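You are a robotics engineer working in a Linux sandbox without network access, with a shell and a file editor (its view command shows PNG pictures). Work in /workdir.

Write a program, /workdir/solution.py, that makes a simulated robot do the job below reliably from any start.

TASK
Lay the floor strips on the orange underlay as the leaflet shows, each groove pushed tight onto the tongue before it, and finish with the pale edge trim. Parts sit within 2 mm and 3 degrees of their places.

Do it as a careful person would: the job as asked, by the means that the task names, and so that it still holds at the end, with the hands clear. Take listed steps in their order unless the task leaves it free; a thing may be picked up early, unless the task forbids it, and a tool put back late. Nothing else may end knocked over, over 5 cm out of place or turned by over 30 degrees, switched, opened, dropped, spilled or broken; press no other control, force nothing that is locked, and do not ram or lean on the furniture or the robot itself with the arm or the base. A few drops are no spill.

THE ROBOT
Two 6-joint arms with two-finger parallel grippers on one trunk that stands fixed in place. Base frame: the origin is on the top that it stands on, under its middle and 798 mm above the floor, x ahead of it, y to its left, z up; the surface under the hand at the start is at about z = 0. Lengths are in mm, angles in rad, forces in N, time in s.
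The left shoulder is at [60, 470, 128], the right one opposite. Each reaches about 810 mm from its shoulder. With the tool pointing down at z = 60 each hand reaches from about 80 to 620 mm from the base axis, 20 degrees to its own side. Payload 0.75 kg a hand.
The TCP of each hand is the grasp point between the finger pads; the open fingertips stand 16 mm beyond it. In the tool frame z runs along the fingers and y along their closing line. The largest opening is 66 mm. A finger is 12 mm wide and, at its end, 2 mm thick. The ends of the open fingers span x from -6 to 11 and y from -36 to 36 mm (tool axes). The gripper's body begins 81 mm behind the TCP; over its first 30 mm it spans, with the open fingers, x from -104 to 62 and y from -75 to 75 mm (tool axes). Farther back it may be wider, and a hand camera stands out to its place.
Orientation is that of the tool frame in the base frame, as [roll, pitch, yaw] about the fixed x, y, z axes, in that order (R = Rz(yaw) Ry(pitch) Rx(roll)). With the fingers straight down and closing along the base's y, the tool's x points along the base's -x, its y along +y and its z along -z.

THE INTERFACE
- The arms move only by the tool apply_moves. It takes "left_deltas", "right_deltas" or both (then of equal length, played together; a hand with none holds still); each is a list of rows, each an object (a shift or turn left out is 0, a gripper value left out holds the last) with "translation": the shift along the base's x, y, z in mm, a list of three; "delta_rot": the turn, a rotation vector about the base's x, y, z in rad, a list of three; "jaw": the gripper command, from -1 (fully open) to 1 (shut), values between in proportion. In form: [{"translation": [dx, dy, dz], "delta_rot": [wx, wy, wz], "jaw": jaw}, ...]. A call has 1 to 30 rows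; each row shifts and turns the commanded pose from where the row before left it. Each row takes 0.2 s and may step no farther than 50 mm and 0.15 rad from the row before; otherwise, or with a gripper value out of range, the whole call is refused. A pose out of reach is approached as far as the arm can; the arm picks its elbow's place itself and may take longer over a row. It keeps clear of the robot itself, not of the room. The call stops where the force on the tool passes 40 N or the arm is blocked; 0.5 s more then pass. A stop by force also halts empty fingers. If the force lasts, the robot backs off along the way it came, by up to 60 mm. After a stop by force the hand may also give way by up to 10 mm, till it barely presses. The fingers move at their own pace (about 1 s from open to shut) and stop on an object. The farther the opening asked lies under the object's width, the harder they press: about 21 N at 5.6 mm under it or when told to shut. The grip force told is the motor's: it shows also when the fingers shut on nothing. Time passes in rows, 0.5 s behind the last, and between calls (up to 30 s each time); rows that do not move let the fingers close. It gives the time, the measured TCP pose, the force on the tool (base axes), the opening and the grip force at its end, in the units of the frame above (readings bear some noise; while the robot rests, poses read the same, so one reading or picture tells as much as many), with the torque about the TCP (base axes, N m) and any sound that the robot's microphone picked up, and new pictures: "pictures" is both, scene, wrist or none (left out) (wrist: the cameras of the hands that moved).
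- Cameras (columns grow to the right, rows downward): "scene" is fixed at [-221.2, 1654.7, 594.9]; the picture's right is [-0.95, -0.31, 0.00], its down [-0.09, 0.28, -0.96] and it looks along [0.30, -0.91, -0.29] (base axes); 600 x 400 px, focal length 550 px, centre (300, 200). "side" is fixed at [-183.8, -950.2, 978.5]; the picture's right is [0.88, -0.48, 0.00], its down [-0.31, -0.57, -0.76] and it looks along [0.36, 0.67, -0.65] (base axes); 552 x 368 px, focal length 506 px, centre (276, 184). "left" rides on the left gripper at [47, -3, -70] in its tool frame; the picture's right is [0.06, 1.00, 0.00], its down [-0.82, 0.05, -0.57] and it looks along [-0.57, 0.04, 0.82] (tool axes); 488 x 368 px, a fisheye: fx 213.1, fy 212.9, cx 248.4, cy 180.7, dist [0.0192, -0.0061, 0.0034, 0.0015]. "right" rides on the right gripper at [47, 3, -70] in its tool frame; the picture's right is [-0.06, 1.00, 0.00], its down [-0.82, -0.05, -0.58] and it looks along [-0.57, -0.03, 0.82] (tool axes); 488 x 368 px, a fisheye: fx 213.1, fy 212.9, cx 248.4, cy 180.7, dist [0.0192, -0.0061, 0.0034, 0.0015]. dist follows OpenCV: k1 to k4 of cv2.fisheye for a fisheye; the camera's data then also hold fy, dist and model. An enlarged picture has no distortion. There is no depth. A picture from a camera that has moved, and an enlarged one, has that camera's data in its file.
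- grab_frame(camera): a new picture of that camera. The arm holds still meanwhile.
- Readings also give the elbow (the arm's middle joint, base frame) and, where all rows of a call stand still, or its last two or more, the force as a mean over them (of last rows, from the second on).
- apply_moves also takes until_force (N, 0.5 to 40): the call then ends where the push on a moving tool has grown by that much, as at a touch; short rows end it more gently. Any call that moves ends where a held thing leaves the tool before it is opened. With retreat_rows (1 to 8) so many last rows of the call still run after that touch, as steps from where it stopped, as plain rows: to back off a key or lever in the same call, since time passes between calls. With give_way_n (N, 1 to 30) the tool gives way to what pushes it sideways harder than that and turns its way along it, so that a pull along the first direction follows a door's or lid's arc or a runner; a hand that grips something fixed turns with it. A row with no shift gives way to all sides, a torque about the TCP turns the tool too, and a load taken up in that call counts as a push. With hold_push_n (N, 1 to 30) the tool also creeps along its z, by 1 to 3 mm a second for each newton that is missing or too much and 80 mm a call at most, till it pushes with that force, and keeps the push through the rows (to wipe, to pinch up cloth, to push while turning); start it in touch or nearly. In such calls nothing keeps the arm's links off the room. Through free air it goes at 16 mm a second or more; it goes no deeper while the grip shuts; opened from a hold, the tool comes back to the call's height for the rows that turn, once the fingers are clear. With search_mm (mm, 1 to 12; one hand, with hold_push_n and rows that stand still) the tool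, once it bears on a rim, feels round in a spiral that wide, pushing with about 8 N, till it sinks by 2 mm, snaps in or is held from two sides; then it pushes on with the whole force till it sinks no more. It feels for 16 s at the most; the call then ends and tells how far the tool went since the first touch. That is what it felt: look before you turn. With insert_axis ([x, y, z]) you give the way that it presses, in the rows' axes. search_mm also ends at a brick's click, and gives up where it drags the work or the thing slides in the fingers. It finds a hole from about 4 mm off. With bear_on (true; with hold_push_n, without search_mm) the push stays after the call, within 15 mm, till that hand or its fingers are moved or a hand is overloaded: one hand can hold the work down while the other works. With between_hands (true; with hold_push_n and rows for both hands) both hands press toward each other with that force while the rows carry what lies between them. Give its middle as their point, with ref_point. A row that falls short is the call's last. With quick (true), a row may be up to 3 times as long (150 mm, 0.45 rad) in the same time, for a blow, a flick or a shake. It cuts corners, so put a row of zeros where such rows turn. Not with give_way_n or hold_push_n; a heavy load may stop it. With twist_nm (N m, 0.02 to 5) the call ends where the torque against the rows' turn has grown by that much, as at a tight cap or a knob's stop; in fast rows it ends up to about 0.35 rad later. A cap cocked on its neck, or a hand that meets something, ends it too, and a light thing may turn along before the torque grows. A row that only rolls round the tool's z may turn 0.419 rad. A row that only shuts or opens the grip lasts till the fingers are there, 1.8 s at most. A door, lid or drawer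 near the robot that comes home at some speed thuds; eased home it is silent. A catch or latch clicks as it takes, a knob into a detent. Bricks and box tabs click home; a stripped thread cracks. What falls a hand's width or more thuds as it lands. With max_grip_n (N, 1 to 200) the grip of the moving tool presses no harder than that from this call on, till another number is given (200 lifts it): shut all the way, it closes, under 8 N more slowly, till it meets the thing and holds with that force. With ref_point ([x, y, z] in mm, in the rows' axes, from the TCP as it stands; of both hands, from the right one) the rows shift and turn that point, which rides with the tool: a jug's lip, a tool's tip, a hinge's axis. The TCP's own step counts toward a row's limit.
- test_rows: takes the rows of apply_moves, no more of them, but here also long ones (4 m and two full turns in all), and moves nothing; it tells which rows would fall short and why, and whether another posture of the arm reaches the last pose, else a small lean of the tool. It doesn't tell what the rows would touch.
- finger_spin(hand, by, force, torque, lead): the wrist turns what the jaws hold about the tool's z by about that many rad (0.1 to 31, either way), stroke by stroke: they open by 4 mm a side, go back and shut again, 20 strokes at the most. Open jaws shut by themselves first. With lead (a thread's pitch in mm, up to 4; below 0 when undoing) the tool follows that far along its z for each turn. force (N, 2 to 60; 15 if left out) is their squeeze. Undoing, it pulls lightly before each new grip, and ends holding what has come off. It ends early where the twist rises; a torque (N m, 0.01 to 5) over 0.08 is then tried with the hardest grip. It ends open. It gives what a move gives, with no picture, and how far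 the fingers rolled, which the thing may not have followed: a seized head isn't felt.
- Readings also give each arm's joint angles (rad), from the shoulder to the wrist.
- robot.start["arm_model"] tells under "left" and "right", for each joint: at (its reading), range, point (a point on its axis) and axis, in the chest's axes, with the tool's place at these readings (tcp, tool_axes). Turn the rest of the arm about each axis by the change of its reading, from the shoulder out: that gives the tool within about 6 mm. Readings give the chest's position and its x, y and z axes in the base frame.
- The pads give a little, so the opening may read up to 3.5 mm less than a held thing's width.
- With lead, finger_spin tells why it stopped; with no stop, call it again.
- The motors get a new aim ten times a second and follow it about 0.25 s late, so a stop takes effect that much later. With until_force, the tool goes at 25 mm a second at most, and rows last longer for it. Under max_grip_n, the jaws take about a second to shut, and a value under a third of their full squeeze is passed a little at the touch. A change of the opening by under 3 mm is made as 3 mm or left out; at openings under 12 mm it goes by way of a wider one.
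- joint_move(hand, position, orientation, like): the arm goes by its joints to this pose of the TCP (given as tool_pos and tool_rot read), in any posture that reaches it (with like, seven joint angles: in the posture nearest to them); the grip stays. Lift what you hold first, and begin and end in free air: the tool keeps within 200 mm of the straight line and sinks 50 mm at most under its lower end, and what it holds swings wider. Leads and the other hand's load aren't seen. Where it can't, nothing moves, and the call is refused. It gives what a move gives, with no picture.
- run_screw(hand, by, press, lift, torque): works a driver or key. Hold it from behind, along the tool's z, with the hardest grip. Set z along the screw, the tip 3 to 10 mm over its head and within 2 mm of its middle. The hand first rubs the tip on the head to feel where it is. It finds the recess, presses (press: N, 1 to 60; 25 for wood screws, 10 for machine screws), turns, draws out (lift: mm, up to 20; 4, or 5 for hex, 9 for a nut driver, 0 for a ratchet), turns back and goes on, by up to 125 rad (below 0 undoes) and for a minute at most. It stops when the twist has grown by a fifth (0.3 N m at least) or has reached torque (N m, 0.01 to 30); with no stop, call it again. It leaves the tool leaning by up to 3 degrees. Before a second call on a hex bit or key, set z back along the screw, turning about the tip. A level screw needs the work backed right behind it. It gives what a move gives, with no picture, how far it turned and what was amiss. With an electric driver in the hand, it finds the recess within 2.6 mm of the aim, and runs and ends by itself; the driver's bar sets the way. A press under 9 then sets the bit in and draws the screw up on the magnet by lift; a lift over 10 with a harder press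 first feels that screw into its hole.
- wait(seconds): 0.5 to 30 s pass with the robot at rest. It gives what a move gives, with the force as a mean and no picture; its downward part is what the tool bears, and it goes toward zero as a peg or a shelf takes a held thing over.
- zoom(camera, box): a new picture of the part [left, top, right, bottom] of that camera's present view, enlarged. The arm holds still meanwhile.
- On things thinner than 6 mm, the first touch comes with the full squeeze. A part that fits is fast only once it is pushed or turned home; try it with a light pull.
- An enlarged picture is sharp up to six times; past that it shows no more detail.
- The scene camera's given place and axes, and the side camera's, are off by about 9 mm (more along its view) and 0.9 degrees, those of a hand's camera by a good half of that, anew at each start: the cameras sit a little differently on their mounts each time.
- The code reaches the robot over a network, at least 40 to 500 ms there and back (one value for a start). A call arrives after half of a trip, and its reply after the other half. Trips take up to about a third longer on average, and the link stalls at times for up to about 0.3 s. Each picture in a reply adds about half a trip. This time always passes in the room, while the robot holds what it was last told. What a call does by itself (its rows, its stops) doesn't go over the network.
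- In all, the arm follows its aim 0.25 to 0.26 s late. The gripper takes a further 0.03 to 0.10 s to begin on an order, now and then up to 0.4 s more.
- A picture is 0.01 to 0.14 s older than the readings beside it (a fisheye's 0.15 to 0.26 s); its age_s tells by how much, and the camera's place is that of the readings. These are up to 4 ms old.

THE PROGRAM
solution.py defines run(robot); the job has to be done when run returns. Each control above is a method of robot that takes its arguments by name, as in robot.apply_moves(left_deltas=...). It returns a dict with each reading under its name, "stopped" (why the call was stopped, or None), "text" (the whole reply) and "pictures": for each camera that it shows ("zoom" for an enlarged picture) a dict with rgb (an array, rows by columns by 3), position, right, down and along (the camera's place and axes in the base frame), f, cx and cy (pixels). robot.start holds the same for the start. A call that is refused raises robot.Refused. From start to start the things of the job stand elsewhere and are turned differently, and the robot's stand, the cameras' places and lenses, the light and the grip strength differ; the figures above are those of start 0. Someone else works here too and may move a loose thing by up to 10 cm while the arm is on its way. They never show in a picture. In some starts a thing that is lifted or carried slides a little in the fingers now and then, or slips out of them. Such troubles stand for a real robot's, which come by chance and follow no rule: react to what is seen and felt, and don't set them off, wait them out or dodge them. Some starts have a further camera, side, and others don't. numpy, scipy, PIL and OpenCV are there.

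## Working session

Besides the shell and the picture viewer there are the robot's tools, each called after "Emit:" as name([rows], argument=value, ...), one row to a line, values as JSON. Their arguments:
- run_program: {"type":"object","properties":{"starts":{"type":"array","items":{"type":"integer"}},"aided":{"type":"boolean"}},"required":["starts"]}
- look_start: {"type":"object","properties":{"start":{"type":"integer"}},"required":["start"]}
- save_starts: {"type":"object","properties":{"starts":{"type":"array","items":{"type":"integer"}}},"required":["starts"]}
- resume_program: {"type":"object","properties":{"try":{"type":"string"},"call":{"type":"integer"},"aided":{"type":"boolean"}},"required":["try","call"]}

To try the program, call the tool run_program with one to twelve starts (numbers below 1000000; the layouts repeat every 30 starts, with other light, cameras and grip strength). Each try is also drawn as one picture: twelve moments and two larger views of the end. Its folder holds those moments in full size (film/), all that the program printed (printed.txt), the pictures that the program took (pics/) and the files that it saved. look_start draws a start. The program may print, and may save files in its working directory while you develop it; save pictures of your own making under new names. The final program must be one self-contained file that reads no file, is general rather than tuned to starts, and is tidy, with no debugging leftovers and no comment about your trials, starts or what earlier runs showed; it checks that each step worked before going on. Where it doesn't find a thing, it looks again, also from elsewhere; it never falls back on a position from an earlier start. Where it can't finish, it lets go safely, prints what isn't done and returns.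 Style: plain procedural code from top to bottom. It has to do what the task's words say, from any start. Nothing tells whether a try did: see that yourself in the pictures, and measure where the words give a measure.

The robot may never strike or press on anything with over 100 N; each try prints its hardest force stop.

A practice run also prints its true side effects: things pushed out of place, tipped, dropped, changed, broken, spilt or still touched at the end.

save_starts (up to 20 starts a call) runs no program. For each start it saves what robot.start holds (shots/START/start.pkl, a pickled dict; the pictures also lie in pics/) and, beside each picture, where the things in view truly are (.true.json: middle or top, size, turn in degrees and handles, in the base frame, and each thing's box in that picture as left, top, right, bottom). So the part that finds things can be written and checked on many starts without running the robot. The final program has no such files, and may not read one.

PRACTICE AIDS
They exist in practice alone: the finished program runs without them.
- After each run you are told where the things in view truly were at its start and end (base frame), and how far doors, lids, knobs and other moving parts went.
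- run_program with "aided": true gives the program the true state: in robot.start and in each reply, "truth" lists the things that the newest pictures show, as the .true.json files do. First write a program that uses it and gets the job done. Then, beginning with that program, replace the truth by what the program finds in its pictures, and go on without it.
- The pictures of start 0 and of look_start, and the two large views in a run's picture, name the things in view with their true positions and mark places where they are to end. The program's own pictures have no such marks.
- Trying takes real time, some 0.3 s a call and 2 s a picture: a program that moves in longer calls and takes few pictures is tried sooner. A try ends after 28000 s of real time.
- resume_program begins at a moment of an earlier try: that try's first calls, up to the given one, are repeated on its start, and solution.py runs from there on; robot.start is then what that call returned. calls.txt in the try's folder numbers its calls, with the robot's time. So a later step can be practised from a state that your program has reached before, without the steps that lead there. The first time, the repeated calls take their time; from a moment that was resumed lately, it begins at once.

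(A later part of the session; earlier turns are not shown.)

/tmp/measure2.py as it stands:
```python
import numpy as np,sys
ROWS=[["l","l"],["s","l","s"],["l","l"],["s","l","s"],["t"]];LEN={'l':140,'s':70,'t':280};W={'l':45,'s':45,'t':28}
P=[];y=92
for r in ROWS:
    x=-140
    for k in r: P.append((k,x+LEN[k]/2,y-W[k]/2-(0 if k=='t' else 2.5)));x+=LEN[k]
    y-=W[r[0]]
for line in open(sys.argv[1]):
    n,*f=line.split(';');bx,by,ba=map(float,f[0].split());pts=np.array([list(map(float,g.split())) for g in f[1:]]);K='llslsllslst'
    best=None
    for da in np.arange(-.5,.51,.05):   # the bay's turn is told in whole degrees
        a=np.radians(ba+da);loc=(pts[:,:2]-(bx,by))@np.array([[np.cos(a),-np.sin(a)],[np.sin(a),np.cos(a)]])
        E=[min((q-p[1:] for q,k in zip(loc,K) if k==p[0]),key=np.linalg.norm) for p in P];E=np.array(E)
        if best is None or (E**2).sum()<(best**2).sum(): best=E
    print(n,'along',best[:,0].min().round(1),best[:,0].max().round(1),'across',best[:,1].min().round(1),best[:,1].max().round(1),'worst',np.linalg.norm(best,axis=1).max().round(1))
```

View /workdir/runs/031_start445/film.png

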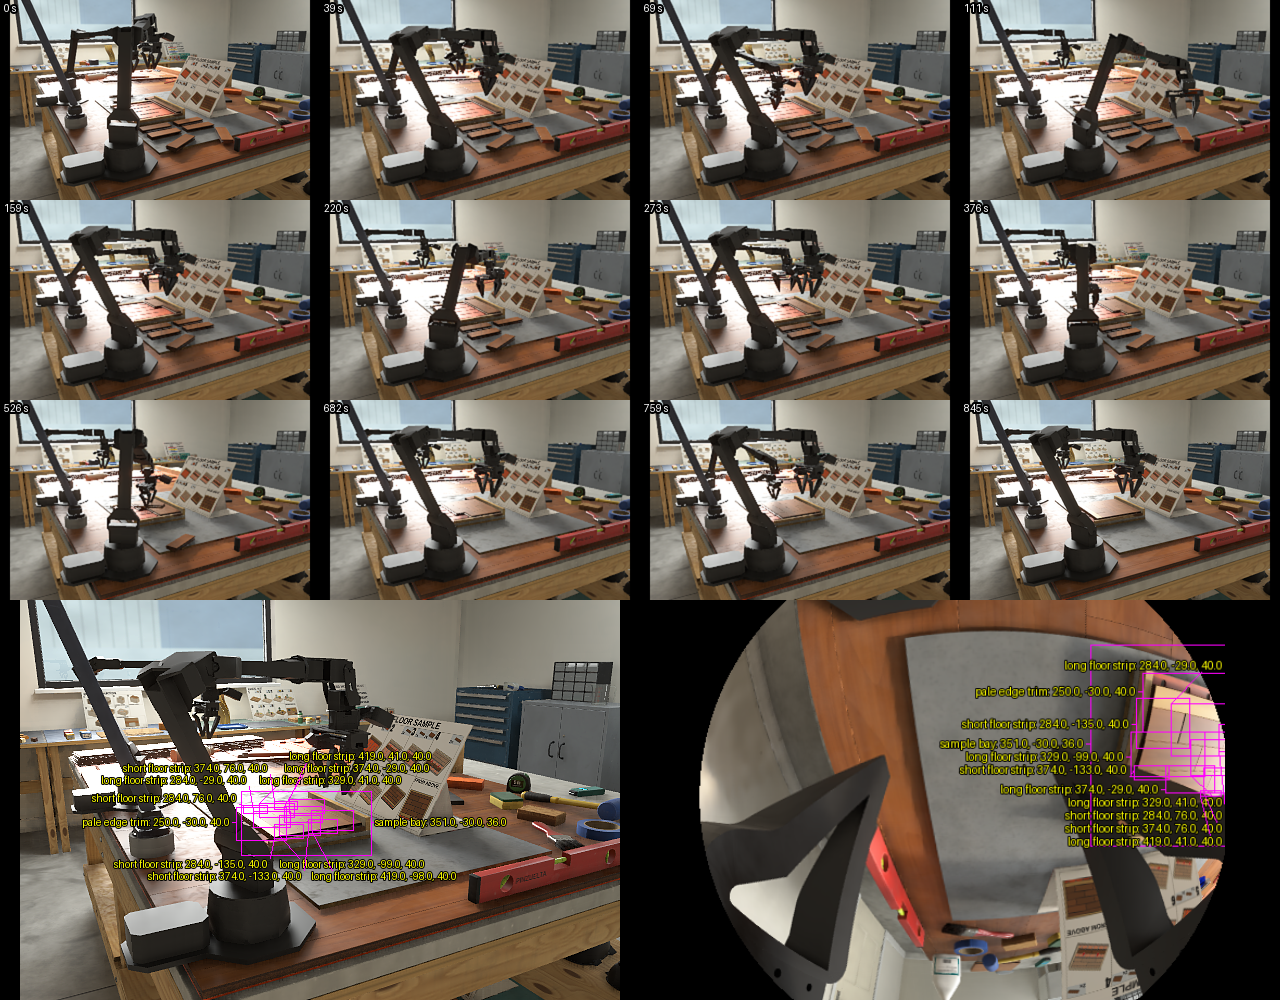

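Emit:
run_program(starts=[452,455,456,457,459,460,462,463,465,466,468,469])

```text
start 452: the program ran to its end; ended at 819 s after 596 calls; force stops 0; side effects: none; picture: runs/033_start452/film.png
truly, at the start (base frame, mm): sample bay middle [350.0, -30.0, 36.0], turned -90.0 degrees; long floor strip middle [290.0, -243.0, 17.0], turned -92.0 degrees; long floor strip middle [290.0, -323.0, 17.0], turned -89.0 degrees; short floor strip middle [326.0, 257.0, 17.0], turned 56.0 degrees; long floor strip middle [278.0, -462.0, 16.0], turned 5.0 degrees; short floor strip middle [470.0, 248.0, 17.0], turned -70.0 degrees; long floor strip middle [460.0, -243.0, 17.0], turned -89.0 degrees; long floor strip middle [460.0, -323.0, 17.0], turned -92.0 degrees; short floor strip middle [446.0, 424.0, 13.0], turned 105.0 degrees; long floor strip middle [528.0, -472.0, 14.0], turned -97.0 degrees; short floor strip middle [285.0, 390.0, 17.0], turned -38.0 degrees; pale edge trim middle [365.0, 175.0, 17.0], turned -90.0 degrees; grey work board middle [495.0, -30.0, 5.0], turned -90.0 degrees; leaflet middle [684.0, -30.0, 142.0], turned -90.0 degrees
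truly, at the end (base frame, mm): sample bay middle [351.0, -29.0, 36.0], turned -90.0 degrees; long floor strip middle [284.0, -28.0, 40.0], turned 0.0 degrees; long floor strip middle [374.0, -28.0, 40.0], turned 0.0 degrees; short floor strip middle [374.0, 76.0, 40.0], turned 0.0 degrees; long floor strip middle [329.0, 41.0, 40.0], turned 0.0 degrees; short floor strip middle [284.0, 76.0, 40.0], turned 0.0 degrees; long floor strip middle [418.0, -98.0, 40.0], turned 0.0 degrees; long floor strip middle [419.0, 41.0, 40.0], turned 0.0 degrees; short floor strip middle [373.0, -133.0, 40.0], turned 0.0 degrees; long floor strip middle [328.0, -99.0, 40.0], turned 0.0 degrees; short floor strip middle [283.0, -135.0, 40.0], turned 0.0 degrees; pale edge trim middle [249.0, -29.0, 40.0], turned 0.0 degrees

start 455: the program ran to its end; ended at 1058 s after 714 calls; force stops 0; side effects: none; picture: runs/033_start455/film.png
truly, at the start (base frame, mm): sample bay middle [312.0, 46.0, 36.0], turned -83.0 degrees; long floor strip middle [290.0, -243.0, 17.0], turned -92.0 degrees; long floor strip middle [290.0, -323.0, 17.0], turned -89.0 degrees; short floor strip middle [319.0, 287.0, 17.0], turned -88.0 degrees; long floor strip middle [285.0, -462.0, 16.0], turned 147.0 degrees; short floor strip middle [335.0, 414.0, 14.0], turned 106.0 degrees; long floor strip middle [511.0, -203.0, 17.0], turned -9.0 degrees; long floor strip middle [460.0, -323.0, 17.0], turned -92.0 degrees; short floor strip middle [405.0, 257.0, 17.0], turned -89.0 degrees; long floor strip middle [486.0, -425.0, 17.0], turned 100.0 degrees; short floor strip middle [405.0, 337.0, 17.0], turned -89.0 degrees; pale edge trim middle [503.0, 280.0, 17.0], turned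 5.0 degrees; grey work board middle [495.0, -30.0, 5.0], turned -90.0 degrees; leaflet middle [684.0, -30.0, 142.0], turned -90.0 degrees
truly, at the end (base frame, mm): sample bay middle [312.0, 47.0, 36.0], turned -83.0 degrees; long floor strip middle [371.0, 125.0, 40.0], turned 7.0 degrees; long floor strip middle [334.0, 50.0, 40.0], turned 7.0 degrees; short floor strip middle [232.0, 143.0, 40.0], turned 7.0 degrees; long floor strip middle [298.0, -25.0, 40.0], turned 7.0 degrees; short floor strip middle [347.0, -56.0, 40.0], turned 7.0 degrees; long floor strip middle [281.0, 114.0, 40.0], turned 7.0 degrees; long floor strip middle [388.0, -14.0, 40.0], turned 7.0 degrees; short floor strip middle [258.0, -66.0, 40.0], turned 7.0 degrees; long floor strip middle [245.0, 39.0, 40.0], turned 7.0 degrees; short floor strip middle [322.0, 154.0, 40.0], turned 7.0 degrees; pale edge trim middle [212.0, 34.0, 40.0], turned 7.0 degrees

start 456: the program ran to its end; ended at 840 s after 614 calls; force stops 0; side effects: none; picture: runs/033_start456/film.png
truly, at the start (base frame, mm): sample bay middle [350.0, -30.0, 36.0], turned -90.0 degrees; long floor strip middle [290.0, -243.0, 17.0], turned -92.0 degrees; long floor strip middle [290.0, -323.0, 17.0], turned -89.0 degrees; short floor strip middle [295.0, 257.0, 17.0], turned -92.0 degrees; long floor strip middle [344.0, -427.0, 17.0], turned 48.0 degrees; short floor strip middle [345.0, 429.0, 12.0], turned -80.0 degrees; long floor strip middle [460.0, -243.0, 17.0], turned -89.0 degrees; long floor strip middle [460.0, -323.0, 17.0], turned -92.0 degrees; short floor strip middle [500.0, 256.0, 17.0], turned 116.0 degrees; long floor strip middle [482.0, -460.0, 17.0],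 turned 11.0 degrees; short floor strip middle [465.0, 391.0, 17.0], turned -161.0 degrees; pale edge trim middle [365.0, 175.0, 17.0], turned -90.0 degrees; grey work board middle [495.0, -30.0, 5.0], turned -90.0 degrees; leaflet middle [684.0, -30.0, 142.0], turned -90.0 degrees
truly, at the end (base frame, mm): sample bay middle [351.0, -30.0, 36.0], turned -90.0 degrees; long floor strip middle [329.0, -99.0, 40.0], turned 0.0 degrees; long floor strip middle [329.0, 41.0, 40.0], turned 0.0 degrees; short floor strip middle [373.0, -135.0, 40.0], turned 0.0 degrees; long floor strip middle [284.0, -29.0, 40.0], turned 0.0 degrees; short floor strip middle [283.0, -136.0, 40.0], turned 0.0 degrees; long floor strip middle [419.0, 41.0, 40.0], turned 0.0 degrees; long floor strip middle [419.0, -99.0, 40.0], turned 0.0 degrees; short floor strip middle [374.0, 76.0, 40.0], turned 0.0 degrees; long floor strip middle [374.0, -29.0, 40.0], turned 0.0 degrees; short floor strip middle [284.0, 76.0, 40.0], turned 0.0 degrees; pale edge trim middle [250.0, -30.0, 40.0], turned 0.0 degrees

start 457: the program ran to its end; ended at 1219 s after 667 calls; force stops 0; side effects: none; picture: runs/033_start457/film.png
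truly, at the start (base frame, mm): sample bay middle [350.0, -30.0, 36.0], turned -90.0 degrees; long floor strip middle [290.0, -243.0, 17.0], turned -92.0 degrees; long floor strip middle [290.0, -323.0, 17.0], turned -89.0 degrees; short floor strip middle [284.0, 429.0, 13.0], turned -142.0 degrees; long floor strip middle [330.0, -454.0, 17.0], turned 1.0 degrees; short floor strip middle [293.0, 312.0, 17.0], turned -95.0 degrees; long floor strip middle [460.0, -243.0, 17.0], turned -89.0 degrees; long floor strip middle [460.0, -323.0, 17.0], turned -92.0 degrees; short floor strip middle [431.0, 469.0, 8.0], turned -48.0 degrees; long floor strip middle [455.0, -447.0, 17.0], turned -155.0 degrees; short floor strip middle [470.0, 263.0, 17.0], turned 167.0 degrees; pale edge trim middle [281.0, 226.0, 17.0], turned 83.0 degrees; grey work board middle [495.0, -30.0, 5.0], turned -90.0 degrees; leaflet middle [684.0, -30.0, 142.0], turned -90.0 degrees
truly, at the end (base frame, mm): sample bay middle [351.0, -30.0, 36.0], turned -90.0 degrees; long floor strip middle [374.0, -29.0, 40.0], turned 0.0 degrees; long floor strip middle [419.0, 41.0, 40.0], turned 0.0 degrees; short floor strip middle [284.0, -135.0, 40.0], turned 0.0 degrees; long floor strip middle [329.0, -99.0, 40.0], turned 0.0 degrees; short floor strip middle [284.0, 76.0, 40.0], turned 0.0 degrees; long floor strip middle [329.0, 41.0, 40.0], turned 0.0 degrees; long floor strip middle [419.0, -99.0, 40.0], turned 0.0 degrees; short floor strip middle [374.0, -135.0, 40.0], turned 0.0 degrees; long floor strip middle [284.0, -29.0, 40.0], turned 0.0 degrees; short floor strip middle [374.0, 76.0, 40.0], turned 0.0 degrees; pale edge trim middle [250.0, -30.0, 40.0], turned 0.0 degrees

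start 459: the program ran to its end; ended at 997 s after 596 calls; force stops 0; side effects: none; picture: runs/033_start459/film.png
truly, at the start (base frame, mm): sample bay middle [293.0, -58.0, 36.0], turned -179.0 degrees; long floor strip middle [290.0, -243.0, 17.0], turned -92.0 degrees; long floor strip middle [290.0, -323.0, 17.0], turned -89.0 degrees; short floor strip middle [496.0, 256.0, 17.0], turned 41.0 degrees; long floor strip middle [290.0, -403.0, 17.0], turned -89.0 degrees; short floor strip middle [424.0, 397.0, 17.0], turned 24.0 degrees; long floor strip middle [460.0, -243.0, 17.0], turned -89.0 degrees; long floor strip middle [558.0, -354.0, 17.0], turned 99.0 degrees; short floor strip middle [325.0, 421.0, 13.0], turned 79.0 degrees; long floor strip middle [453.0, -462.0, 16.0], turned -113.0 degrees; short floor strip middle [395.0, 264.0, 17.0], turned -137.0 degrees; pale edge trim middle [365.0, 175.0, 17.0], turned -90.0 degrees; grey work board middle [495.0, -30.0, 5.0], turned -90.0 degrees; leaflet middle [684.0, -30.0, 142.0], turned -90.0 degrees
truly, at the end (base frame, mm): sample bay middle [293.0, -58.0, 36.0], turned -178.0 degrees; long floor strip middle [223.0, -37.0, 40.0], turned -88.0 degrees; long floor strip middle [366.0, -124.0, 40.0], turned -88.0 degrees; short floor strip middle [400.0, -78.0, 40.0], turned -88.0 degrees; long floor strip middle [363.0, -34.0, 40.0], turned -88.0 degrees; short floor strip middle [397.0, 12.0, 40.0], turned -88.0 degrees; long floor strip middle [295.0, -80.0, 40.0], turned -88.0 degrees; long floor strip middle [225.0, -127.0, 40.0], turned -88.0 degrees; short floor strip middle [188.0, 7.0, 40.0], turned -88.0 degrees; long floor strip middle [293.0, 10.0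, 40.0], turned -88.0 degrees; short floor strip middle [189.0, -83.0, 40.0], turned -88.0 degrees; pale edge trim middle [292.0, 44.0, 40.0], turned -88.0 degrees

start 460: the program ran to its end; ended at 878 s after 616 calls; force stops 0; side effects: none; picture: runs/033_start460/film.png
truly, at the start (base frame, mm): sample bay middle [307.0, -58.0, 36.0], turned -6.0 degrees; long floor strip middle [288.0, -257.0, 17.0], turned 81.0 degrees; long floor strip middle [290.0, -373.0, 17.0], turned -89.0 degrees; short floor strip middle [295.0, 231.0, 17.0], turned -54.0 degrees; long floor strip middle [306.0, -502.0, 17.0], turned -45.0 degrees; short floor strip middle [316.0, 360.0, 15.0], turned 36.0 degrees; long floor strip middle [460.0, -293.0, 17.0], turned -89.0 degrees; long floor strip middle [460.0, -373.0, 17.0], turned -92.0 degrees; short floor strip middle [497.0, 259.0, 17.0], turned 22.0 degrees; long floor strip middle [460.0, -453.0, 17.0], turned -92.0 degrees; short floor strip middle [415.0, 383.0, 12.0], turned -146.0 degrees; pale edge trim middle [365.0, 125.0, 17.0], turned -90.0 degrees; grey work board middle [495.0, -80.0, 5.0], turned -90.0 degrees; leaflet middle [684.0, -80.0, 142.0], turned -90.0 degrees
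truly, at the end (base frame, mm): sample bay middle [307.0, -57.0, 36.0], turned -6.0 degrees; long floor strip middle [243.0, 17.0, 40.0], turned 84.0 degrees; long floor strip middle [299.0, -124.0, 40.0], turned 84.0 degrees; short floor strip middle [404.0, -135.0, 40.0], turned 84.0 degrees; long floor strip middle [374.0, -87.0, 40.0], turned 84.0 degrees; short floor strip middle [194.0, -113.0, 40.0], turned 84.0 degrees; long floor strip middle [384.0, 3.0, 40.0], turned 84.0 degrees; long floor strip middle [308.0, -35.0, 40.0], turned 84.0 degrees; short floor strip middle [204.0, -24.0, 40.0], turned 84.0 degrees; long floor strip middle [234.0, -72.0, 40.0], turned 84.0 degrees; short floor strip middle [413.0, -45.0, 40.0], turned 84.0 degrees; pale edge trim middle [296.0, -158.0, 40.0], turned 84.0 degrees; grey work board middle [495.0, -80.0, 5.0], turned -90.0 degrees

start 462: the program ran to its end; ended at 853 s after 595 calls; force stops 0; side effects: none; picture: runs/033_start462/film.png
truly, at the start (base frame, mm): sample bay middle [351.0, 20.0, 36.0], turned -90.0 degrees; long floor strip middle [290.0, -193.0, 17.0], turned -92.0 degrees; long floor strip middle [290.0, -273.0, 17.0], turned -89.0 degrees; short floor strip middle [295.0, 307.0, 17.0], turned -92.0 degrees; long floor strip middle [272.0, -425.0, 15.0], turned 128.0 degrees; short floor strip middle [306.0, 427.0, 17.0], turned -1.0 degrees; long floor strip middle [460.0, -193.0, 17.0], turned -89.0 degrees; long floor strip middle [460.0, -273.0, 17.0], turned -92.0 degrees; short floor strip middle [507.0, 329.0, 17.0], turned 10.0 degrees; long floor strip middle [483.0, -394.0, 17.0], turned 89.0 degrees; short floor strip middle [444.0, 461.0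, 15.0], turned 132.0 degrees; pale edge trim middle [321.0, 217.0, 17.0], turned 88.0 degrees; grey work board middle [495.0, 20.0, 5.0], turned -90.0 degrees; leaflet middle [684.0, 20.0, 142.0], turned -90.0 degrees
truly, at the end (base frame, mm): sample bay middle [351.0, 20.0, 36.0], turned -90.0 degrees; long floor strip middle [329.0, -49.0, 40.0], turned 0.0 degrees; long floor strip middle [419.0, 91.0, 40.0], turned 0.0 degrees; short floor strip middle [374.0, -85.0, 40.0], turned 0.0 degrees; long floor strip middle [284.0, 21.0, 40.0], turned 0.0 degrees; short floor strip middle [284.0, 126.0, 40.0], turned 0.0 degrees; long floor strip middle [329.0, 91.0, 40.0], turned 0.0 degrees; long floor strip middle [374.0, 21.0, 40.0], turned 0.0 degrees; short floor strip middle [374.0, 126.0, 40.0], turned 0.0 degrees; long floor strip middle [419.0, -49.0, 40.0], turned 0.0 degrees; short floor strip middle [284.0, -85.0, 40.0], turned 0.0 degrees; pale edge trim middle [250.0, 20.0, 40.0], turned 0.0 degrees

start 463: the program ran to its end; ended at 829 s after 564 calls; force stops 0; side effects: none; picture: runs/033_start463/film.png
truly, at the start (base frame, mm): sample bay middle [350.0, -30.0, 36.0], turned -90.0 degrees; long floor strip middle [290.0, -243.0, 17.0], turned -92.0 degrees; long floor strip middle [290.0, -323.0, 17.0], turned -89.0 degrees; short floor strip middle [295.0, 257.0, 17.0], turned -92.0 degrees; long floor strip middle [290.0, -403.0, 17.0], turned -89.0 degrees; short floor strip middle [284.0, 358.0, 17.0], turned 118.0 degrees; long floor strip middle [460.0, -243.0, 17.0], turned -89.0 degrees; long floor strip middle [460.0, -323.0, 17.0], turned -92.0 degrees; short floor strip middle [405.0, 257.0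, 17.0], turned -89.0 degrees; long floor strip middle [490.0, -467.0, 15.0], turned 68.0 degrees; short floor strip middle [449.0, 353.0, 17.0], turned 177.0 degrees; pale edge trim middle [432.0, 160.0, 17.0], turned -92.0 degrees; grey work board middle [495.0, -30.0, 5.0], turned -90.0 degrees; leaflet middle [684.0, -30.0, 142.0], turned -90.0 degrees
truly, at the end (base frame, mm): sample bay middle [351.0, -30.0, 36.0], turned -90.0 degrees; long floor strip middle [329.0, 41.0, 40.0], turned 0.0 degrees; long floor strip middle [373.0, -29.0, 40.0], turned 0.0 degrees; short floor strip middle [284.0, 76.0, 40.0], turned 0.0 degrees; long floor strip middle [328.0, -99.0, 40.0], turned 0.0 degrees; short floor strip middle [374.0, 76.0, 40.0], turned 0.0 degrees; long floor strip middle [419.0, 41.0, 40.0], turned 0.0 degrees; long floor strip middle [418.0, -99.0, 40.0], turned 0.0 degrees; short floor strip middle [283.0, -135.0, 40.0], turned 0.0 degrees; long floor strip middle [283.0, -29.0, 40.0], turned 0.0 degrees; short floor strip middle [373.0, -135.0, 40.0], turned 0.0 degrees; pale edge trim middle [249.0, -30.0, 40.0], turned 0.0 degrees

start 465: the program ran to its end; ended at 763 s after 603 calls; force stops 0; side effects: none; picture: runs/033_start465/film.png
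truly, at the start (base frame, mm): sample bay middle [350.0, -130.0, 36.0], turned -90.0 degrees; long floor strip middle [290.0, -343.0, 17.0], turned -92.0 degrees; long floor strip middle [290.0, -423.0, 17.0], turned -89.0 degrees; short floor strip middle [316.0, 327.0, 13.0], turned 9.0 degrees; long floor strip middle [284.0, -571.0, 15.0], turned 27.0 degrees; short floor strip middle [310.0, 215.0, 17.0], turned -145.0 degrees; long floor strip middle [460.0, -343.0, 17.0], turned -89.0 degrees; long floor strip middle [460.0, -423.0, 17.0], turned -92.0 degrees; short floor strip middle [509.0, 161.0, 17.0], turned -41.0 degrees; long floor strip middle [491.0, -528.0, 17.0], turned -72.0 degrees; short floor strip middle [490.0, 269.0, 17.0], turned -9.0 degrees; pale edge trim middle [325.0, 86.0, 17.0], turned -92.0 degrees; grey work board middle [495.0, -130.0, 5.0], turned -90.0 degrees; leaflet middle [684.0, -130.0, 142.0], turned -90.0 degrees
truly, at the end (base frame, mm): sample bay middle [351.0, -129.0, 36.0], turned -90.0 degrees; long floor strip middle [419.0, -59.0, 40.0], turned 0.0 degrees; long floor strip middle [329.0, -198.0, 40.0], turned 0.0 degrees; short floor strip middle [374.0, -24.0, 40.0], turned 0.0 degrees; long floor strip middle [284.0, -128.0, 40.0], turned 0.0 degrees; short floor strip middle [374.0, -233.0, 40.0], turned 0.0 degrees; long floor strip middle [419.0, -198.0, 40.0], turned 0.0 degrees; long floor strip middle [374.0, -129.0, 40.0], turned 0.0 degrees; short floor strip middle [284.0, -24.0, 40.0], turned 0.0 degrees; long floor strip middle [329.0, -59.0, 40.0], turned 0.0 degrees; short floor strip middle [284.0, -233.0, 40.0], turned 0.0 degrees; pale edge trim middle [250.0, -130.0, 40.0], turned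 0.0 degrees; grey work board middle [495.0, -130.0, 5.0], turned -90.0 degrees

start 466: the program ran to its end; ended at 799 s after 594 calls; force stops 0; side effects: none; picture: runs/033_start466/film.png
truly, at the start (base frame, mm): sample bay middle [350.0, -30.0, 36.0], turned -90.0 degrees; long floor strip middle [290.0, -243.0, 17.0], turned -92.0 degrees; long floor strip middle [290.0, -323.0, 17.0], turned -89.0 degrees; short floor strip middle [502.0, 317.0, 17.0], turned 32.0 degrees; long floor strip middle [303.0, -472.0, 15.0], turned 59.0 degrees; short floor strip middle [295.0, 337.0, 17.0], turned -92.0 degrees; long floor strip middle [460.0, -243.0, 17.0], turned -89.0 degrees; long floor strip middle [460.0, -323.0, 17.0], turned -92.0 degrees; short floor strip middle [292.0, 460.0, 8.0], turned -56.0 degrees; long floor strip middle [458.0, -441.0, 17.0], turned -28.0 degrees; short floor strip middle [392.0, 400.0, 17.0], turned -21.0 degrees; pale edge trim middle [422.0, 218.0, 17.0], turned 88.0 degrees; grey work board middle [495.0, -30.0, 5.0], turned -90.0 degrees; leaflet middle [684.0, -30.0, 142.0], turned -90.0 degrees
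truly, at the end (base frame, mm): sample bay middle [351.0, -30.0, 36.0], turned -90.0 degrees; long floor strip middle [329.0, -99.0, 40.0], turned 0.0 degrees; long floor strip middle [419.0, -99.0, 40.0], turned 0.0 degrees; short floor strip middle [374.0, 76.0, 40.0], turned 0.0 degrees; long floor strip middle [284.0, -29.0, 40.0], turned 0.0 degrees; short floor strip middle [374.0, -134.0, 40.0], turned 0.0 degrees; long floor strip middle [419.0, 41.0, 40.0], turned 0.0 degrees; long floor strip middle [374.0, -29.0, 40.0], turned 0.0 degrees; short floor strip middle [284.0, 76.0, 40.0], turned 0.0 degrees; long floor strip middle [329.0, 41.0, 40.0], turned 0.0 degrees; short floor strip middle [284.0, -135.0, 40.0], turned 0.0 degrees; pale edge trim middle [250.0, -30.0, 40.0], turned 0.0 degrees

start 468: the program ran to its end; ended at 1042 s after 592 calls; force stops 0; side effects: none; picture: runs/033_start468/film.png
truly, at the start (base frame, mm): sample bay middle [350.0, -80.0, 36.0], turned -90.0 degrees; long floor strip middle [290.0, -293.0, 17.0], turned -92.0 degrees; long floor strip middle [290.0, -373.0, 17.0], turned -89.0 degrees; short floor strip middle [390.0, 131.0, 17.0], turned -116.0 degrees; long floor strip middle [296.0, -522.0, 15.0], turned 53.0 degrees; short floor strip middle [296.0, 257.0, 17.0], turned 38.0 degrees; long floor strip middle [460.0, -293.0, 17.0], turned -89.0 degrees; long floor strip middle [460.0, -373.0, 17.0], turned -92.0 degrees; short floor strip middle [394.0, 245.0, 17.0], turned -140.0 degrees; long floor strip middle [509.0, -457.0, 17.0], turned -104.0 degrees; short floor strip middle [514.0, 131.0, 17.0], turned -42.0 degrees; pale edge trim middle [479.0, 352.0, 16.0],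 turned -176.0 degrees; grey work board middle [495.0, -80.0, 5.0], turned -90.0 degrees; leaflet middle [684.0, -80.0, 142.0], turned -90.0 degrees
truly, at the end (base frame, mm): sample bay middle [351.0, -79.0, 36.0], turned -90.0 degrees; long floor strip middle [374.0, -78.0, 40.0], turned 0.0 degrees; long floor strip middle [329.0, -149.0, 40.0], turned 0.0 degrees; short floor strip middle [374.0, -183.0, 40.0], turned 0.0 degrees; long floor strip middle [284.0, -78.0, 40.0], turned 0.0 degrees; short floor strip middle [374.0, 27.0, 40.0], turned 0.0 degrees; long floor strip middle [419.0, -8.0, 40.0], turned 0.0 degrees; long floor strip middle [419.0, -148.0, 40.0], turned 0.0 degrees; short floor strip middle [284.0, 27.0, 40.0], turned 0.0 degrees; long floor strip middle [329.0, -8.0, 40.0], turned 0.0 degrees; short floor strip middle [284.0, -183.0, 40.0], turned 0.0 degrees; pale edge trim middle [250.0, -80.0, 40.0], turned 0.0 degrees; grey work board middle [495.0, -80.0, 5.0], turned -90.0 degrees

start 469: the program ran to its end; ended at 1116 s after 771 calls; force stops 0; side effects: none; picture: runs/033_start469/film.png
truly, at the start (base frame, mm): sample bay middle [350.0, -80.0, 36.0], turned -90.0 degrees; long floor strip middle [290.0, -293.0, 17.0], turned -92.0 degrees; long floor strip middle [290.0, -373.0, 17.0], turned -89.0 degrees; short floor strip middle [309.0, 377.0, 10.0], turned 101.0 degrees; long floor strip middle [315.0, -482.0, 17.0], turned -65.0 degrees; short floor strip middle [369.0, 204.0, 17.0], turned 100.0 degrees; long floor strip middle [460.0, -293.0, 17.0], turned -89.0 degrees; long floor strip middle [460.0, -373.0, 17.0], turned -92.0 degrees; short floor strip middle [515.0, 241.0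, 17.0], turned 75.0 degrees; long floor strip middle [445.0, -494.0, 17.0], turned -11.0 degrees; short floor strip middle [412.0, 433.0, 8.0], turned -94.0 degrees; pale edge trim middle [365.0, 125.0, 17.0], turned -90.0 degrees; grey work board middle [495.0, -80.0, 5.0], turned -90.0 degrees; leaflet middle [684.0, -80.0, 142.0], turned -90.0 degrees
truly, at the end (base frame, mm): sample bay middle [351.0, -79.0, 36.0], turned -90.0 degrees; long floor strip middle [374.0, -78.0, 40.0], turned 0.0 degrees; long floor strip middle [329.0, -8.0, 40.0], turned 0.0 degrees; short floor strip middle [374.0, -183.0, 40.0], turned 0.0 degrees; long floor strip middle [329.0, -148.0, 40.0], turned 0.0 degrees; short floor strip middle [284.0, 27.0, 40.0], turned 0.0 degrees; long floor strip middle [419.0, -8.0, 40.0], turned 0.0 degrees; long floor strip middle [419.0, -148.0, 40.0], turned 0.0 degrees; short floor strip middle [374.0, 27.0, 40.0], turned 0.0 degrees; long floor strip middle [284.0, -78.0, 40.0], turned 0.0 degrees; short floor strip middle [284.0, -183.0, 40.0], turned 0.0 degrees; pale edge trim middle [250.0, -80.0, 40.0], turned 0.0 degrees; grey work board middle [495.0, -80.0, 5.0], turned -90.0 degrees
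```

```bash
cd /workdir && cat > /tmp/r33.txt <<'EOF'
452;351 -29 -90;284 -28;374 -28;374 76;329 41;284 76;418 -98;419 41;373 -133;328 -99;283 -135;249 -29
455;312 47 -83;371 125;334 50;232 143;298 -25;347 -56;281 114;388 -14;258 -66;245 39;322 154;212 34
456;351 -30 -90;329 -99;329 41;373 -135;284 -29;283 -136;419 41;419 -99;374 76;374 -29;284 76;250 -30
457;351 -30 -90;374 -29;419 41;284 -135;329 -99;284 76;329 41;419 -99;374 -135;284 -29;374 76;250 -30
459;293 -58 -178;223 -37;366 -124;400 -78;363 -34;397 12;295 -80;225 -127;188 7;293 10;189 -83;292 44
460;307 -57 -6;243 17;299 -124;404 -135;374 -87;194 -113;384 3;308 -35;204 -24;234 -72;413 -45;296 -158
462;351 20 -90;329 -49;419 91;374 -85;284 21;284 126;329 91;374 21;374 126;419 -49;284 -85;250 20
463;351 -30 -90;329 41;373 -29;284 76;328 -99;374 76;419 41;418 -99;283 -135;283 -29;373 -135;249 -30
465;351 -129 -90;419 -59;329 -198;374 -24;284 -128;374 -233;419 -198;374 -129;284 -24;329 -59;284 -233;250 -130
466;351 -30 -90;329 -99;419 -99;374 76;284 -29;374 -134;419 41;374 -29;284 76;329 41;284 -135;250 -30
468;351 -79 -90;374 -78;329 -149;374 -183;284 -78;374 27;419 -8;419 -148;284 27;329 -8;284 -183;250 -80
469;351 -79 -90;374 -78;329 -8;374 -183;329 -148;284 27;419 -8;419 -148;374 27;284 -78;284 -183;250 -80
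EOF
python3 /tmp/measure2.py /tmp/r33.txt; for d in runs/033_*; do echo "$d: $(cat $d/printed.txt | head -3)"; done
```

```text
452 along -1.2 1.2 across 0.0 1.0 worst 1.5
455 along -0.3 1.5 across 0.2 1.2 worst 1.5
456 along -1.1 1.1 across 0.2 1.1 worst 1.6
457 along -1.0 0.0 across 1.0 1.0 worst 1.4
459 along -1.8 -0.2 across 0.0 0.9 worst 1.8
460 along -1.5 0.3 across -0.1 1.0 worst 1.6
462 along -1.0 0.0 across 1.0 1.0 worst 1.4
463 along -1.2 0.4 across -0.0 0.8 worst 1.4
465 along -1.0 1.0 across 1.0 1.0 worst 1.4
466 along -1.0 0.0 across 1.0 1.0 worst 1.4
468 along -1.1 0.9 across 0.9 1.1 worst 1.5
469 along -1.1 0.9 across 0.9 1.1 worst 1.5
runs/033_start452: 
runs/033_start455: 
runs/033_start456: 
runs/033_start457: 
runs/033_start459: 
runs/033_start460: 
runs/033_start462: 
runs/033_start463: 
runs/033_start465: 
runs/033_start466: 
runs/033_start468: 
runs/033_start469: 
```

Emit:
run_program(starts=[471,472,474,476,478,479])

```text
start 471: the program ran to its end; ended at 963 s after 653 calls; force stops 0; side effects: none; picture: runs/034_start471/film.png
truly, at the start (base frame, mm): sample bay middle [350.0, -30.0, 36.0], turned -90.0 degrees; long floor strip middle [290.0, -243.0, 17.0], turned -92.0 degrees; long floor strip middle [290.0, -323.0, 17.0], turned -89.0 degrees; short floor strip middle [507.0, 265.0, 17.0], turned -128.0 degrees; long floor strip middle [291.0, -466.0, 16.0], turned -18.0 degrees; short floor strip middle [300.0, 421.0, 13.0], turned -6.0 degrees; long floor strip middle [460.0, -243.0, 17.0], turned -89.0 degrees; long floor strip middle [460.0, -323.0, 17.0], turned -92.0 degrees; short floor strip middle [547.0, 138.0, 17.0], turned -174.0 degrees; long floor strip middle [524.0, -445.0,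 17.0], turned -144.0 degrees; short floor strip middle [482.0, 391.0, 17.0], turned -118.0 degrees; pale edge trim middle [402.0, 396.0, 17.0], turned 4.0 degrees; grey work board middle [495.0, -30.0, 5.0], turned -90.0 degrees; leaflet middle [684.0, -30.0, 142.0], turned -90.0 degrees
truly, at the end (base frame, mm): sample bay middle [351.0, -29.0, 36.0], turned -90.0 degrees; long floor strip middle [329.0, -98.0, 40.0], turned 0.0 degrees; long floor strip middle [374.0, -28.0, 40.0], turned 0.0 degrees; short floor strip middle [374.0, 77.0, 40.0], turned 0.0 degrees; long floor strip middle [284.0, -28.0, 40.0], turned 0.0 degrees; short floor strip middle [374.0, -133.0, 40.0], turned 0.0 degrees; long floor strip middle [419.0, -99.0, 40.0], turned 0.0 degrees; long floor strip middle [419.0, 41.0, 40.0], turned 0.0 degrees; short floor strip middle [284.0, -133.0, 40.0], turned 0.0 degrees; long floor strip middle [329.0, 41.0, 40.0], turned 0.0 degrees; short floor strip middle [284.0, 76.0, 40.0], turned 0.0 degrees; pale edge trim middle [250.0, -30.0, 40.0], turned 0.0 degrees

start 472: the program ran to its end; ended at 806 s after 579 calls; force stops 0; side effects: none; picture: runs/034_start472/film.png
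truly, at the start (base frame, mm): sample bay middle [350.0, -30.0, 36.0], turned -90.0 degrees; long floor strip middle [290.0, -243.0, 17.0], turned -92.0 degrees; long floor strip middle [290.0, -323.0, 17.0], turned -89.0 degrees; short floor strip middle [295.0, 257.0, 17.0], turned -92.0 degrees; long floor strip middle [317.0, -424.0, 17.0], turned 82.0 degrees; short floor strip middle [285.0, 424.0, 13.0], turned 167.0 degrees; long floor strip middle [460.0, -243.0, 17.0], turned -89.0 degrees; long floor strip middle [460.0, -323.0, 17.0], turned -92.0 degrees; short floor strip middle [481.0, 240.0, 17.0], turned -12.0 degrees; long floor strip middle [492.0, -455.0, 17.0], turned -55.0 degrees; short floor strip middle [439.0, 342.0, 17.0], turned 168.0 degrees; pale edge trim middle [365.0, 175.0, 17.0], turned -90.0 degrees; grey work board middle [495.0, -30.0, 5.0], turned -90.0 degrees; leaflet middle [684.0, -30.0, 142.0], turned -90.0 degrees
truly, at the end (base frame, mm): sample bay middle [351.0, -29.0, 36.0], turned -90.0 degrees; long floor strip middle [328.0, -99.0, 40.0], turned 0.0 degrees; long floor strip middle [374.0, -29.0, 40.0], turned 0.0 degrees; short floor strip middle [284.0, 76.0, 40.0], turned 0.0 degrees; long floor strip middle [284.0, -29.0, 40.0], turned 0.0 degrees; short floor strip middle [374.0, 76.0, 40.0], turned 0.0 degrees; long floor strip middle [329.0, 41.0, 40.0], turned 0.0 degrees; long floor strip middle [419.0, 41.0, 40.0], turned 0.0 degrees; short floor strip middle [283.0, -135.0, 40.0], turned 0.0 degrees; long floor strip middle [418.0, -99.0, 40.0], turned 0.0 degrees; short floor strip middle [373.0, -135.0, 40.0], turned 0.0 degrees; pale edge trim middle [250.0, -30.0, 40.0], turned 0.0 degrees

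start 474: the program ran to its end; ended at 787 s after 587 calls; force stops 0; side effects: none; picture: runs/034_start474/film.png
truly, at the start (base frame, mm): sample bay middle [350.0, -30.0, 36.0], turned -90.0 degrees; long floor strip middle [290.0, -243.0, 17.0], turned -92.0 degrees; long floor strip middle [290.0, -323.0, 17.0], turned -89.0 degrees; short floor strip middle [352.0, 253.0, 17.0], turned 158.0 degrees; long floor strip middle [301.0, -451.0, 17.0], turned 61.0 degrees; short floor strip middle [295.0, 337.0, 17.0], turned -92.0 degrees; long floor strip middle [460.0, -243.0, 17.0], turned -89.0 degrees; long floor strip middle [460.0, -323.0, 17.0], turned -92.0 degrees; short floor strip middle [343.0, 453.0, 8.0], turned -47.0 degrees; long floor strip middle [483.0, -407.0, 17.0], turned -81.0 degrees; short floor strip middle [457.0, 386.0, 17.0], turned -75.0 degrees; pale edge trim middle [365.0, 175.0, 17.0], turned -90.0 degrees; grey work board middle [495.0, -30.0, 5.0], turned -90.0 degrees; leaflet middle [684.0, -30.0, 142.0], turned -90.0 degrees
truly, at the end (base frame, mm): sample bay middle [351.0, -30.0, 36.0], turned -90.0 degrees; long floor strip middle [329.0, 41.0, 40.0], turned 0.0 degrees; long floor strip middle [419.0, -98.0, 40.0], turned 0.0 degrees; short floor strip middle [284.0, -135.0, 40.0], turned 0.0 degrees; long floor strip middle [329.0, -99.0, 40.0], turned 0.0 degrees; short floor strip middle [284.0, 76.0, 40.0], turned 0.0 degrees; long floor strip middle [374.0, -28.0, 40.0], turned 0.0 degrees; long floor strip middle [419.0, 41.0, 40.0], turned 0.0 degrees; short floor strip middle [374.0, -133.0, 40.0], turned 0.0 degrees; long floor strip middle [284.0, -29.0, 40.0], turned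 0.0 degrees; short floor strip middle [374.0, 76.0, 40.0], turned 0.0 degrees; pale edge trim middle [250.0, -30.0, 40.0], turned 0.0 degrees

start 476: the program ran to its end; ended at 892 s after 654 calls; force stops 0; side effects: none; picture: runs/034_start476/film.png
truly, at the start (base frame, mm): sample bay middle [350.0, -30.0, 36.0], turned -90.0 degrees; long floor strip middle [290.0, -243.0, 17.0], turned -92.0 degrees; long floor strip middle [290.0, -323.0, 17.0], turned -89.0 degrees; short floor strip middle [509.0, 289.0, 17.0], turned -150.0 degrees; long floor strip middle [304.0, -452.0, 17.0], turned -59.0 degrees; short floor strip middle [355.0, 420.0, 13.0], turned -118.0 degrees; long floor strip middle [460.0, -243.0, 17.0], turned -89.0 degrees; long floor strip middle [460.0, -323.0, 17.0], turned -92.0 degrees; short floor strip middle [405.0, 257.0, 17.0], turned -89.0 degrees; long floor strip middle [440.0, -461.0, 16.0], turned 174.0 degrees; short floor strip middle [499.0, 178.0, 17.0], turned -71.0 degrees; pale edge trim middle [286.0, 170.0, 17.0], turned -85.0 degrees; grey work board middle [495.0, -30.0, 5.0], turned -90.0 degrees; leaflet middle [684.0, -30.0, 142.0], turned -90.0 degrees
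truly, at the end (base frame, mm): sample bay middle [351.0, -30.0, 36.0], turned -90.0 degrees; long floor strip middle [329.0, 41.0, 40.0], turned 0.0 degrees; long floor strip middle [374.0, -29.0, 40.0], turned 0.0 degrees; short floor strip middle [373.0, -135.0, 40.0], turned 0.0 degrees; long floor strip middle [284.0, -29.0, 40.0], turned 0.0 degrees; short floor strip middle [374.0, 76.0, 40.0], turned 0.0 degrees; long floor strip middle [419.0, -99.0, 40.0], turned 0.0 degrees; long floor strip middle [419.0, 41.0, 40.0], turned 0.0 degrees; short floor strip middle [283.0, -135.0, 40.0], turned 0.0 degrees; long floor strip middle [329.0, -99.0, 40.0], turned 0.0 degrees; short floor strip middle [284.0, 76.0, 40.0], turned 0.0 degrees; pale edge trim middle [250.0, -30.0, 40.0], turned 0.0 degrees

start 478: the program ran to its end; ended at 1036 s after 583 calls; force stops 0; side effects: none; picture: runs/034_start478/film.png
truly, at the start (base frame, mm): sample bay middle [350.0, -30.0, 36.0], turned -90.0 degrees; long floor strip middle [290.0, -243.0, 17.0], turned -92.0 degrees; long floor strip middle [290.0, -323.0, 17.0], turned -89.0 degrees; short floor strip middle [498.0, 318.0, 17.0], turned -142.0 degrees; long floor strip middle [298.0, -471.0, 15.0], turned -150.0 degrees; short floor strip middle [295.0, 337.0, 17.0], turned -92.0 degrees; long floor strip middle [460.0, -243.0, 17.0], turned -89.0 degrees; long floor strip middle [460.0, -323.0, 17.0], turned -92.0 degrees; short floor strip middle [374.0, 234.0, 17.0], turned -87.0 degrees; long floor strip middle [403.0, -441.0, 17.0], turned -178.0 degrees; short floor strip middle [293.0, 440.0, 8.0], turned -79.0 degrees; pale edge trim middle [365.0, 175.0, 17.0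], turned -90.0 degrees; grey work board middle [495.0, -30.0, 5.0], turned -90.0 degrees; leaflet middle [684.0, -30.0, 142.0], turned -90.0 degrees
truly, at the end (base frame, mm): sample bay middle [351.0, -29.0, 36.0], turned -90.0 degrees; long floor strip middle [329.0, 42.0, 40.0], turned 0.0 degrees; long floor strip middle [374.0, -29.0, 40.0], turned 0.0 degrees; short floor strip middle [374.0, -135.0, 40.0], turned 0.0 degrees; long floor strip middle [284.0, -28.0, 40.0], turned 0.0 degrees; short floor strip middle [284.0, 77.0, 40.0], turned 0.0 degrees; long floor strip middle [419.0, 41.0, 40.0], turned 0.0 degrees; long floor strip middle [419.0, -99.0, 40.0], turned 0.0 degrees; short floor strip middle [374.0, 76.0, 40.0], turned 0.0 degrees; long floor strip middle [329.0, -99.0, 40.0], turned 0.0 degrees; short floor strip middle [284.0, -133.0, 40.0], turned 0.0 degrees; pale edge trim middle [250.0, -30.0, 40.0], turned 0.0 degrees

start 479: the program ran to its end; ended at 1125 s after 679 calls; force stops 0; side effects: none; picture: runs/034_start479/film.png
truly, at the start (base frame, mm): sample bay middle [350.0, -30.0, 36.0], turned -90.0 degrees; long floor strip middle [290.0, -243.0, 17.0], turned -92.0 degrees; long floor strip middle [290.0, -323.0, 17.0], turned -89.0 degrees; short floor strip middle [286.0, 421.0, 13.0], turned 112.0 degrees; long floor strip middle [317.0, -445.0, 17.0], turned 55.0 degrees; short floor strip middle [295.0, 337.0, 17.0], turned -92.0 degrees; long floor strip middle [460.0, -243.0, 17.0], turned -89.0 degrees; long floor strip middle [460.0, -323.0, 17.0], turned -92.0 degrees; short floor strip middle [346.0, 244.0, 17.0], turned 11.0 degrees; long floor strip middle [484.0, -434.0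, 17.0], turned 151.0 degrees; short floor strip middle [453.0, 352.0, 17.0], turned 155.0 degrees; pale edge trim middle [365.0, 175.0, 17.0], turned -90.0 degrees; grey work board middle [495.0, -30.0, 5.0], turned -90.0 degrees; leaflet middle [684.0, -30.0, 142.0], turned -90.0 degrees
truly, at the end (base frame, mm): sample bay middle [351.0, -29.0, 36.0], turned -90.0 degrees; long floor strip middle [329.0, 42.0, 40.0], turned 0.0 degrees; long floor strip middle [419.0, -99.0, 40.0], turned 0.0 degrees; short floor strip middle [284.0, -133.0, 40.0], turned 0.0 degrees; long floor strip middle [329.0, -99.0, 40.0], turned 0.0 degrees; short floor strip middle [284.0, 77.0, 40.0], turned 0.0 degrees; long floor strip middle [284.0, -28.0, 40.0], turned 0.0 degrees; long floor strip middle [419.0, 41.0, 40.0], turned 0.0 degrees; short floor strip middle [374.0, -135.0, 40.0], turned 0.0 degrees; long floor strip middle [374.0, -29.0, 40.0], turned 0.0 degrees; short floor strip middle [374.0, 76.0, 40.0], turned 0.0 degrees; pale edge trim middle [250.0, -30.0, 40.0], turned 0.0 degrees
```

```bash
cd /workdir && cat > /tmp/r34.txt <<'EOF'
471;351 -29 -90;329 -98;374 -28;374 77;284 -28;374 -133;419 -99;419 41;284 -133;329 41;284 76;250 -30
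472;351 -29 -90;328 -99;374 -29;284 76;284 -29;374 76;329 41;419 41;283 -135;418 -99;373 -135;250 -30
474;351 -30 -90;329 41;419 -98;284 -135;329 -99;284 76;374 -28;419 41;374 -133;284 -29;374 76;250 -30
476;351 -30 -90;329 41;374 -29;373 -135;284 -29;374 76;419 -99;419 41;283 -135;329 -99;284 76;250 -30
478;351 -29 -90;329 42;374 -29;374 -135;284 -28;284 77;419 41;419 -99;374 76;329 -99;284 -133;250 -30
479;351 -29 -90;329 42;419 -99;284 -133;329 -99;284 77;284 -28;419 41;374 -135;374 -29;374 76;250 -30
EOF
python3 /tmp/measure2.py /tmp/r34.txt; for d in runs/034_*; do echo "$d: $(cat $d/printed.txt | head -3)"; done
cmp solution.py dev/solution_031.py && echo "solution unchanged"
head -12 runs/033_start469/calls.txt; grep -ilE "thud|slip|left the tool|leaves" runs/03[134]_*/calls.txt | head
grep -nE "open\(|pickle|truth|start [0-9]|TODO|debug" solution.py; grep -n "print(" solution.py
cat /tmp/r31.txt /tmp/r33.txt /tmp/r34.txt > /tmp/rall.txt; python3 dev/measure_stats.py /tmp/rall.txt | tail -6
```

```text
471 along -1.0 1.0 across 1.0 1.0 worst 1.4
472 along -0.1 1.2 across 0.1 1.0 worst 1.5
474 along -2.0 -0.1 across 0.9 1.1 worst 2.2
476 along -1.1 0.2 across 0.2 1.1 worst 1.6
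478 along -1.0 1.2 across 0.8 1.2 worst 1.5
479 along -1.0 1.2 across 0.8 1.2 worst 1.5
runs/034_start471: 
runs/034_start472: 
runs/034_start474: 
runs/034_start476: 
runs/034_start478: 
runs/034_start479: 
solution unchanged
1 2.2 s joint_move
2 3.0 s joint_move
3 5.3 s apply_moves
4 5.4 s grab_frame
5 9.7 s apply_moves
6 9.8 s grab_frame
7 12.3 s apply_moves
8 12.4 s grab_frame
9 15.2 s apply_moves
10 15.3 s grab_frame
11 18.2 s apply_moves
12 18.3 s grab_frame
1616:        print("Not done: the sample bay was not found.")
1625:        print(f"Not done: the seam behind row {row} was not seen to be tight.")
1644:        print("Not done: the work had to be broken off.", error)
1646:        print(f"Not done: the {place['kind']} part of row {place['row']} is not in its place.")
along mean  [-0.62 -0.64 -0.68 -0.77 -0.32 -0.52 -0.45 -0.58 -0.83 -0.11  0.36]
along sd    [0.51 0.62 0.44 0.48 0.94 0.55 0.52 0.51 0.39 0.87 0.73]
across mean [0.86 0.71 0.77 0.69 0.66 0.82 0.67 0.81 0.74 0.67 0.75]
across sd   [0.29 0.35 0.35 0.43 0.37 0.27 0.4  0.28 0.37 0.34 0.38]
long-long pitch 140.02570720911106 0.5373338758649412
short-short pitch 210.41488847887456 0.8144698064835524
```

View /workdir/runs/034_start479/film.png

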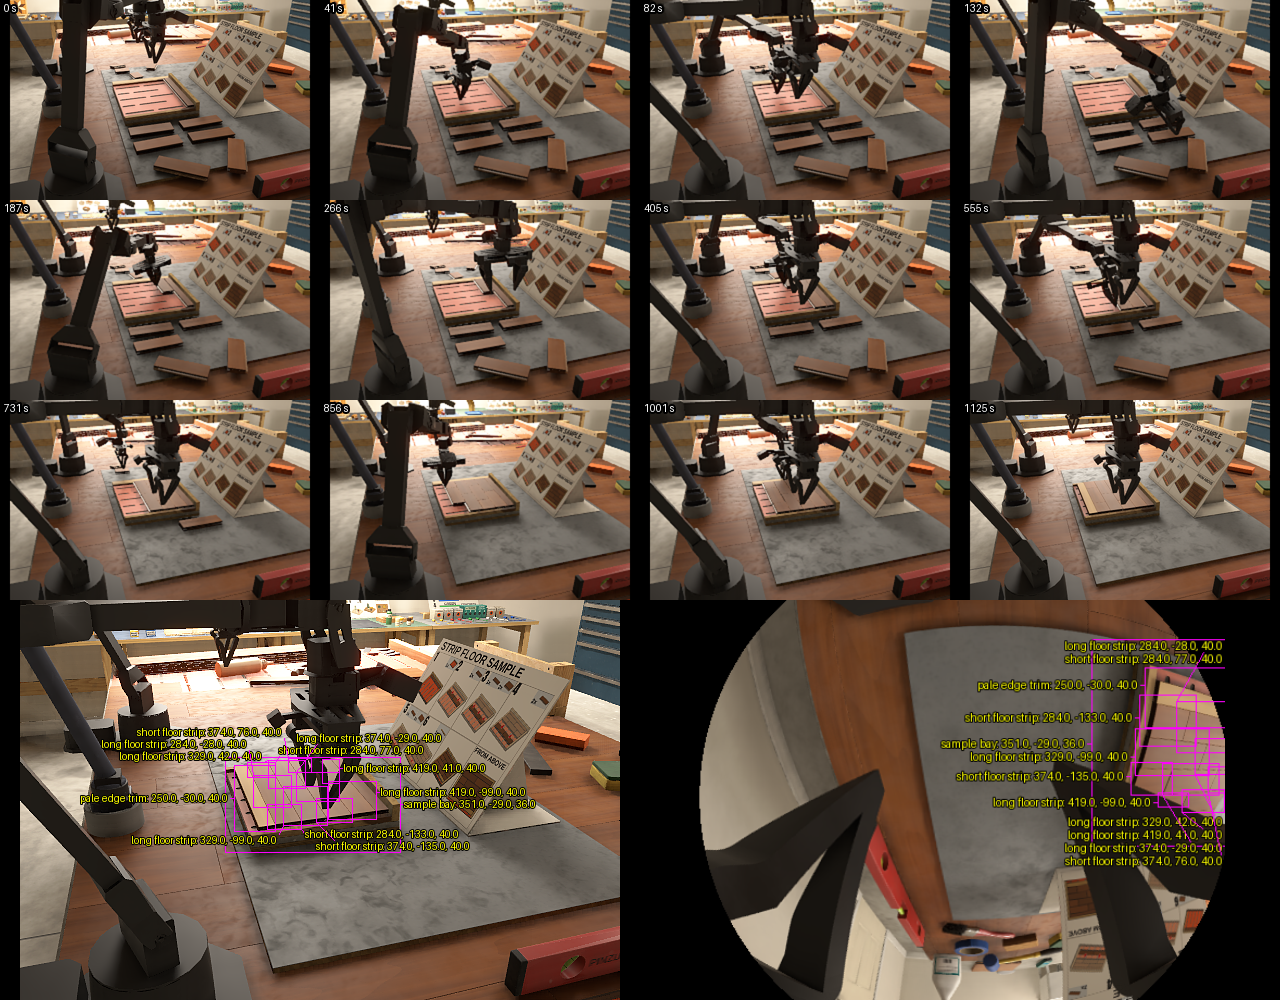

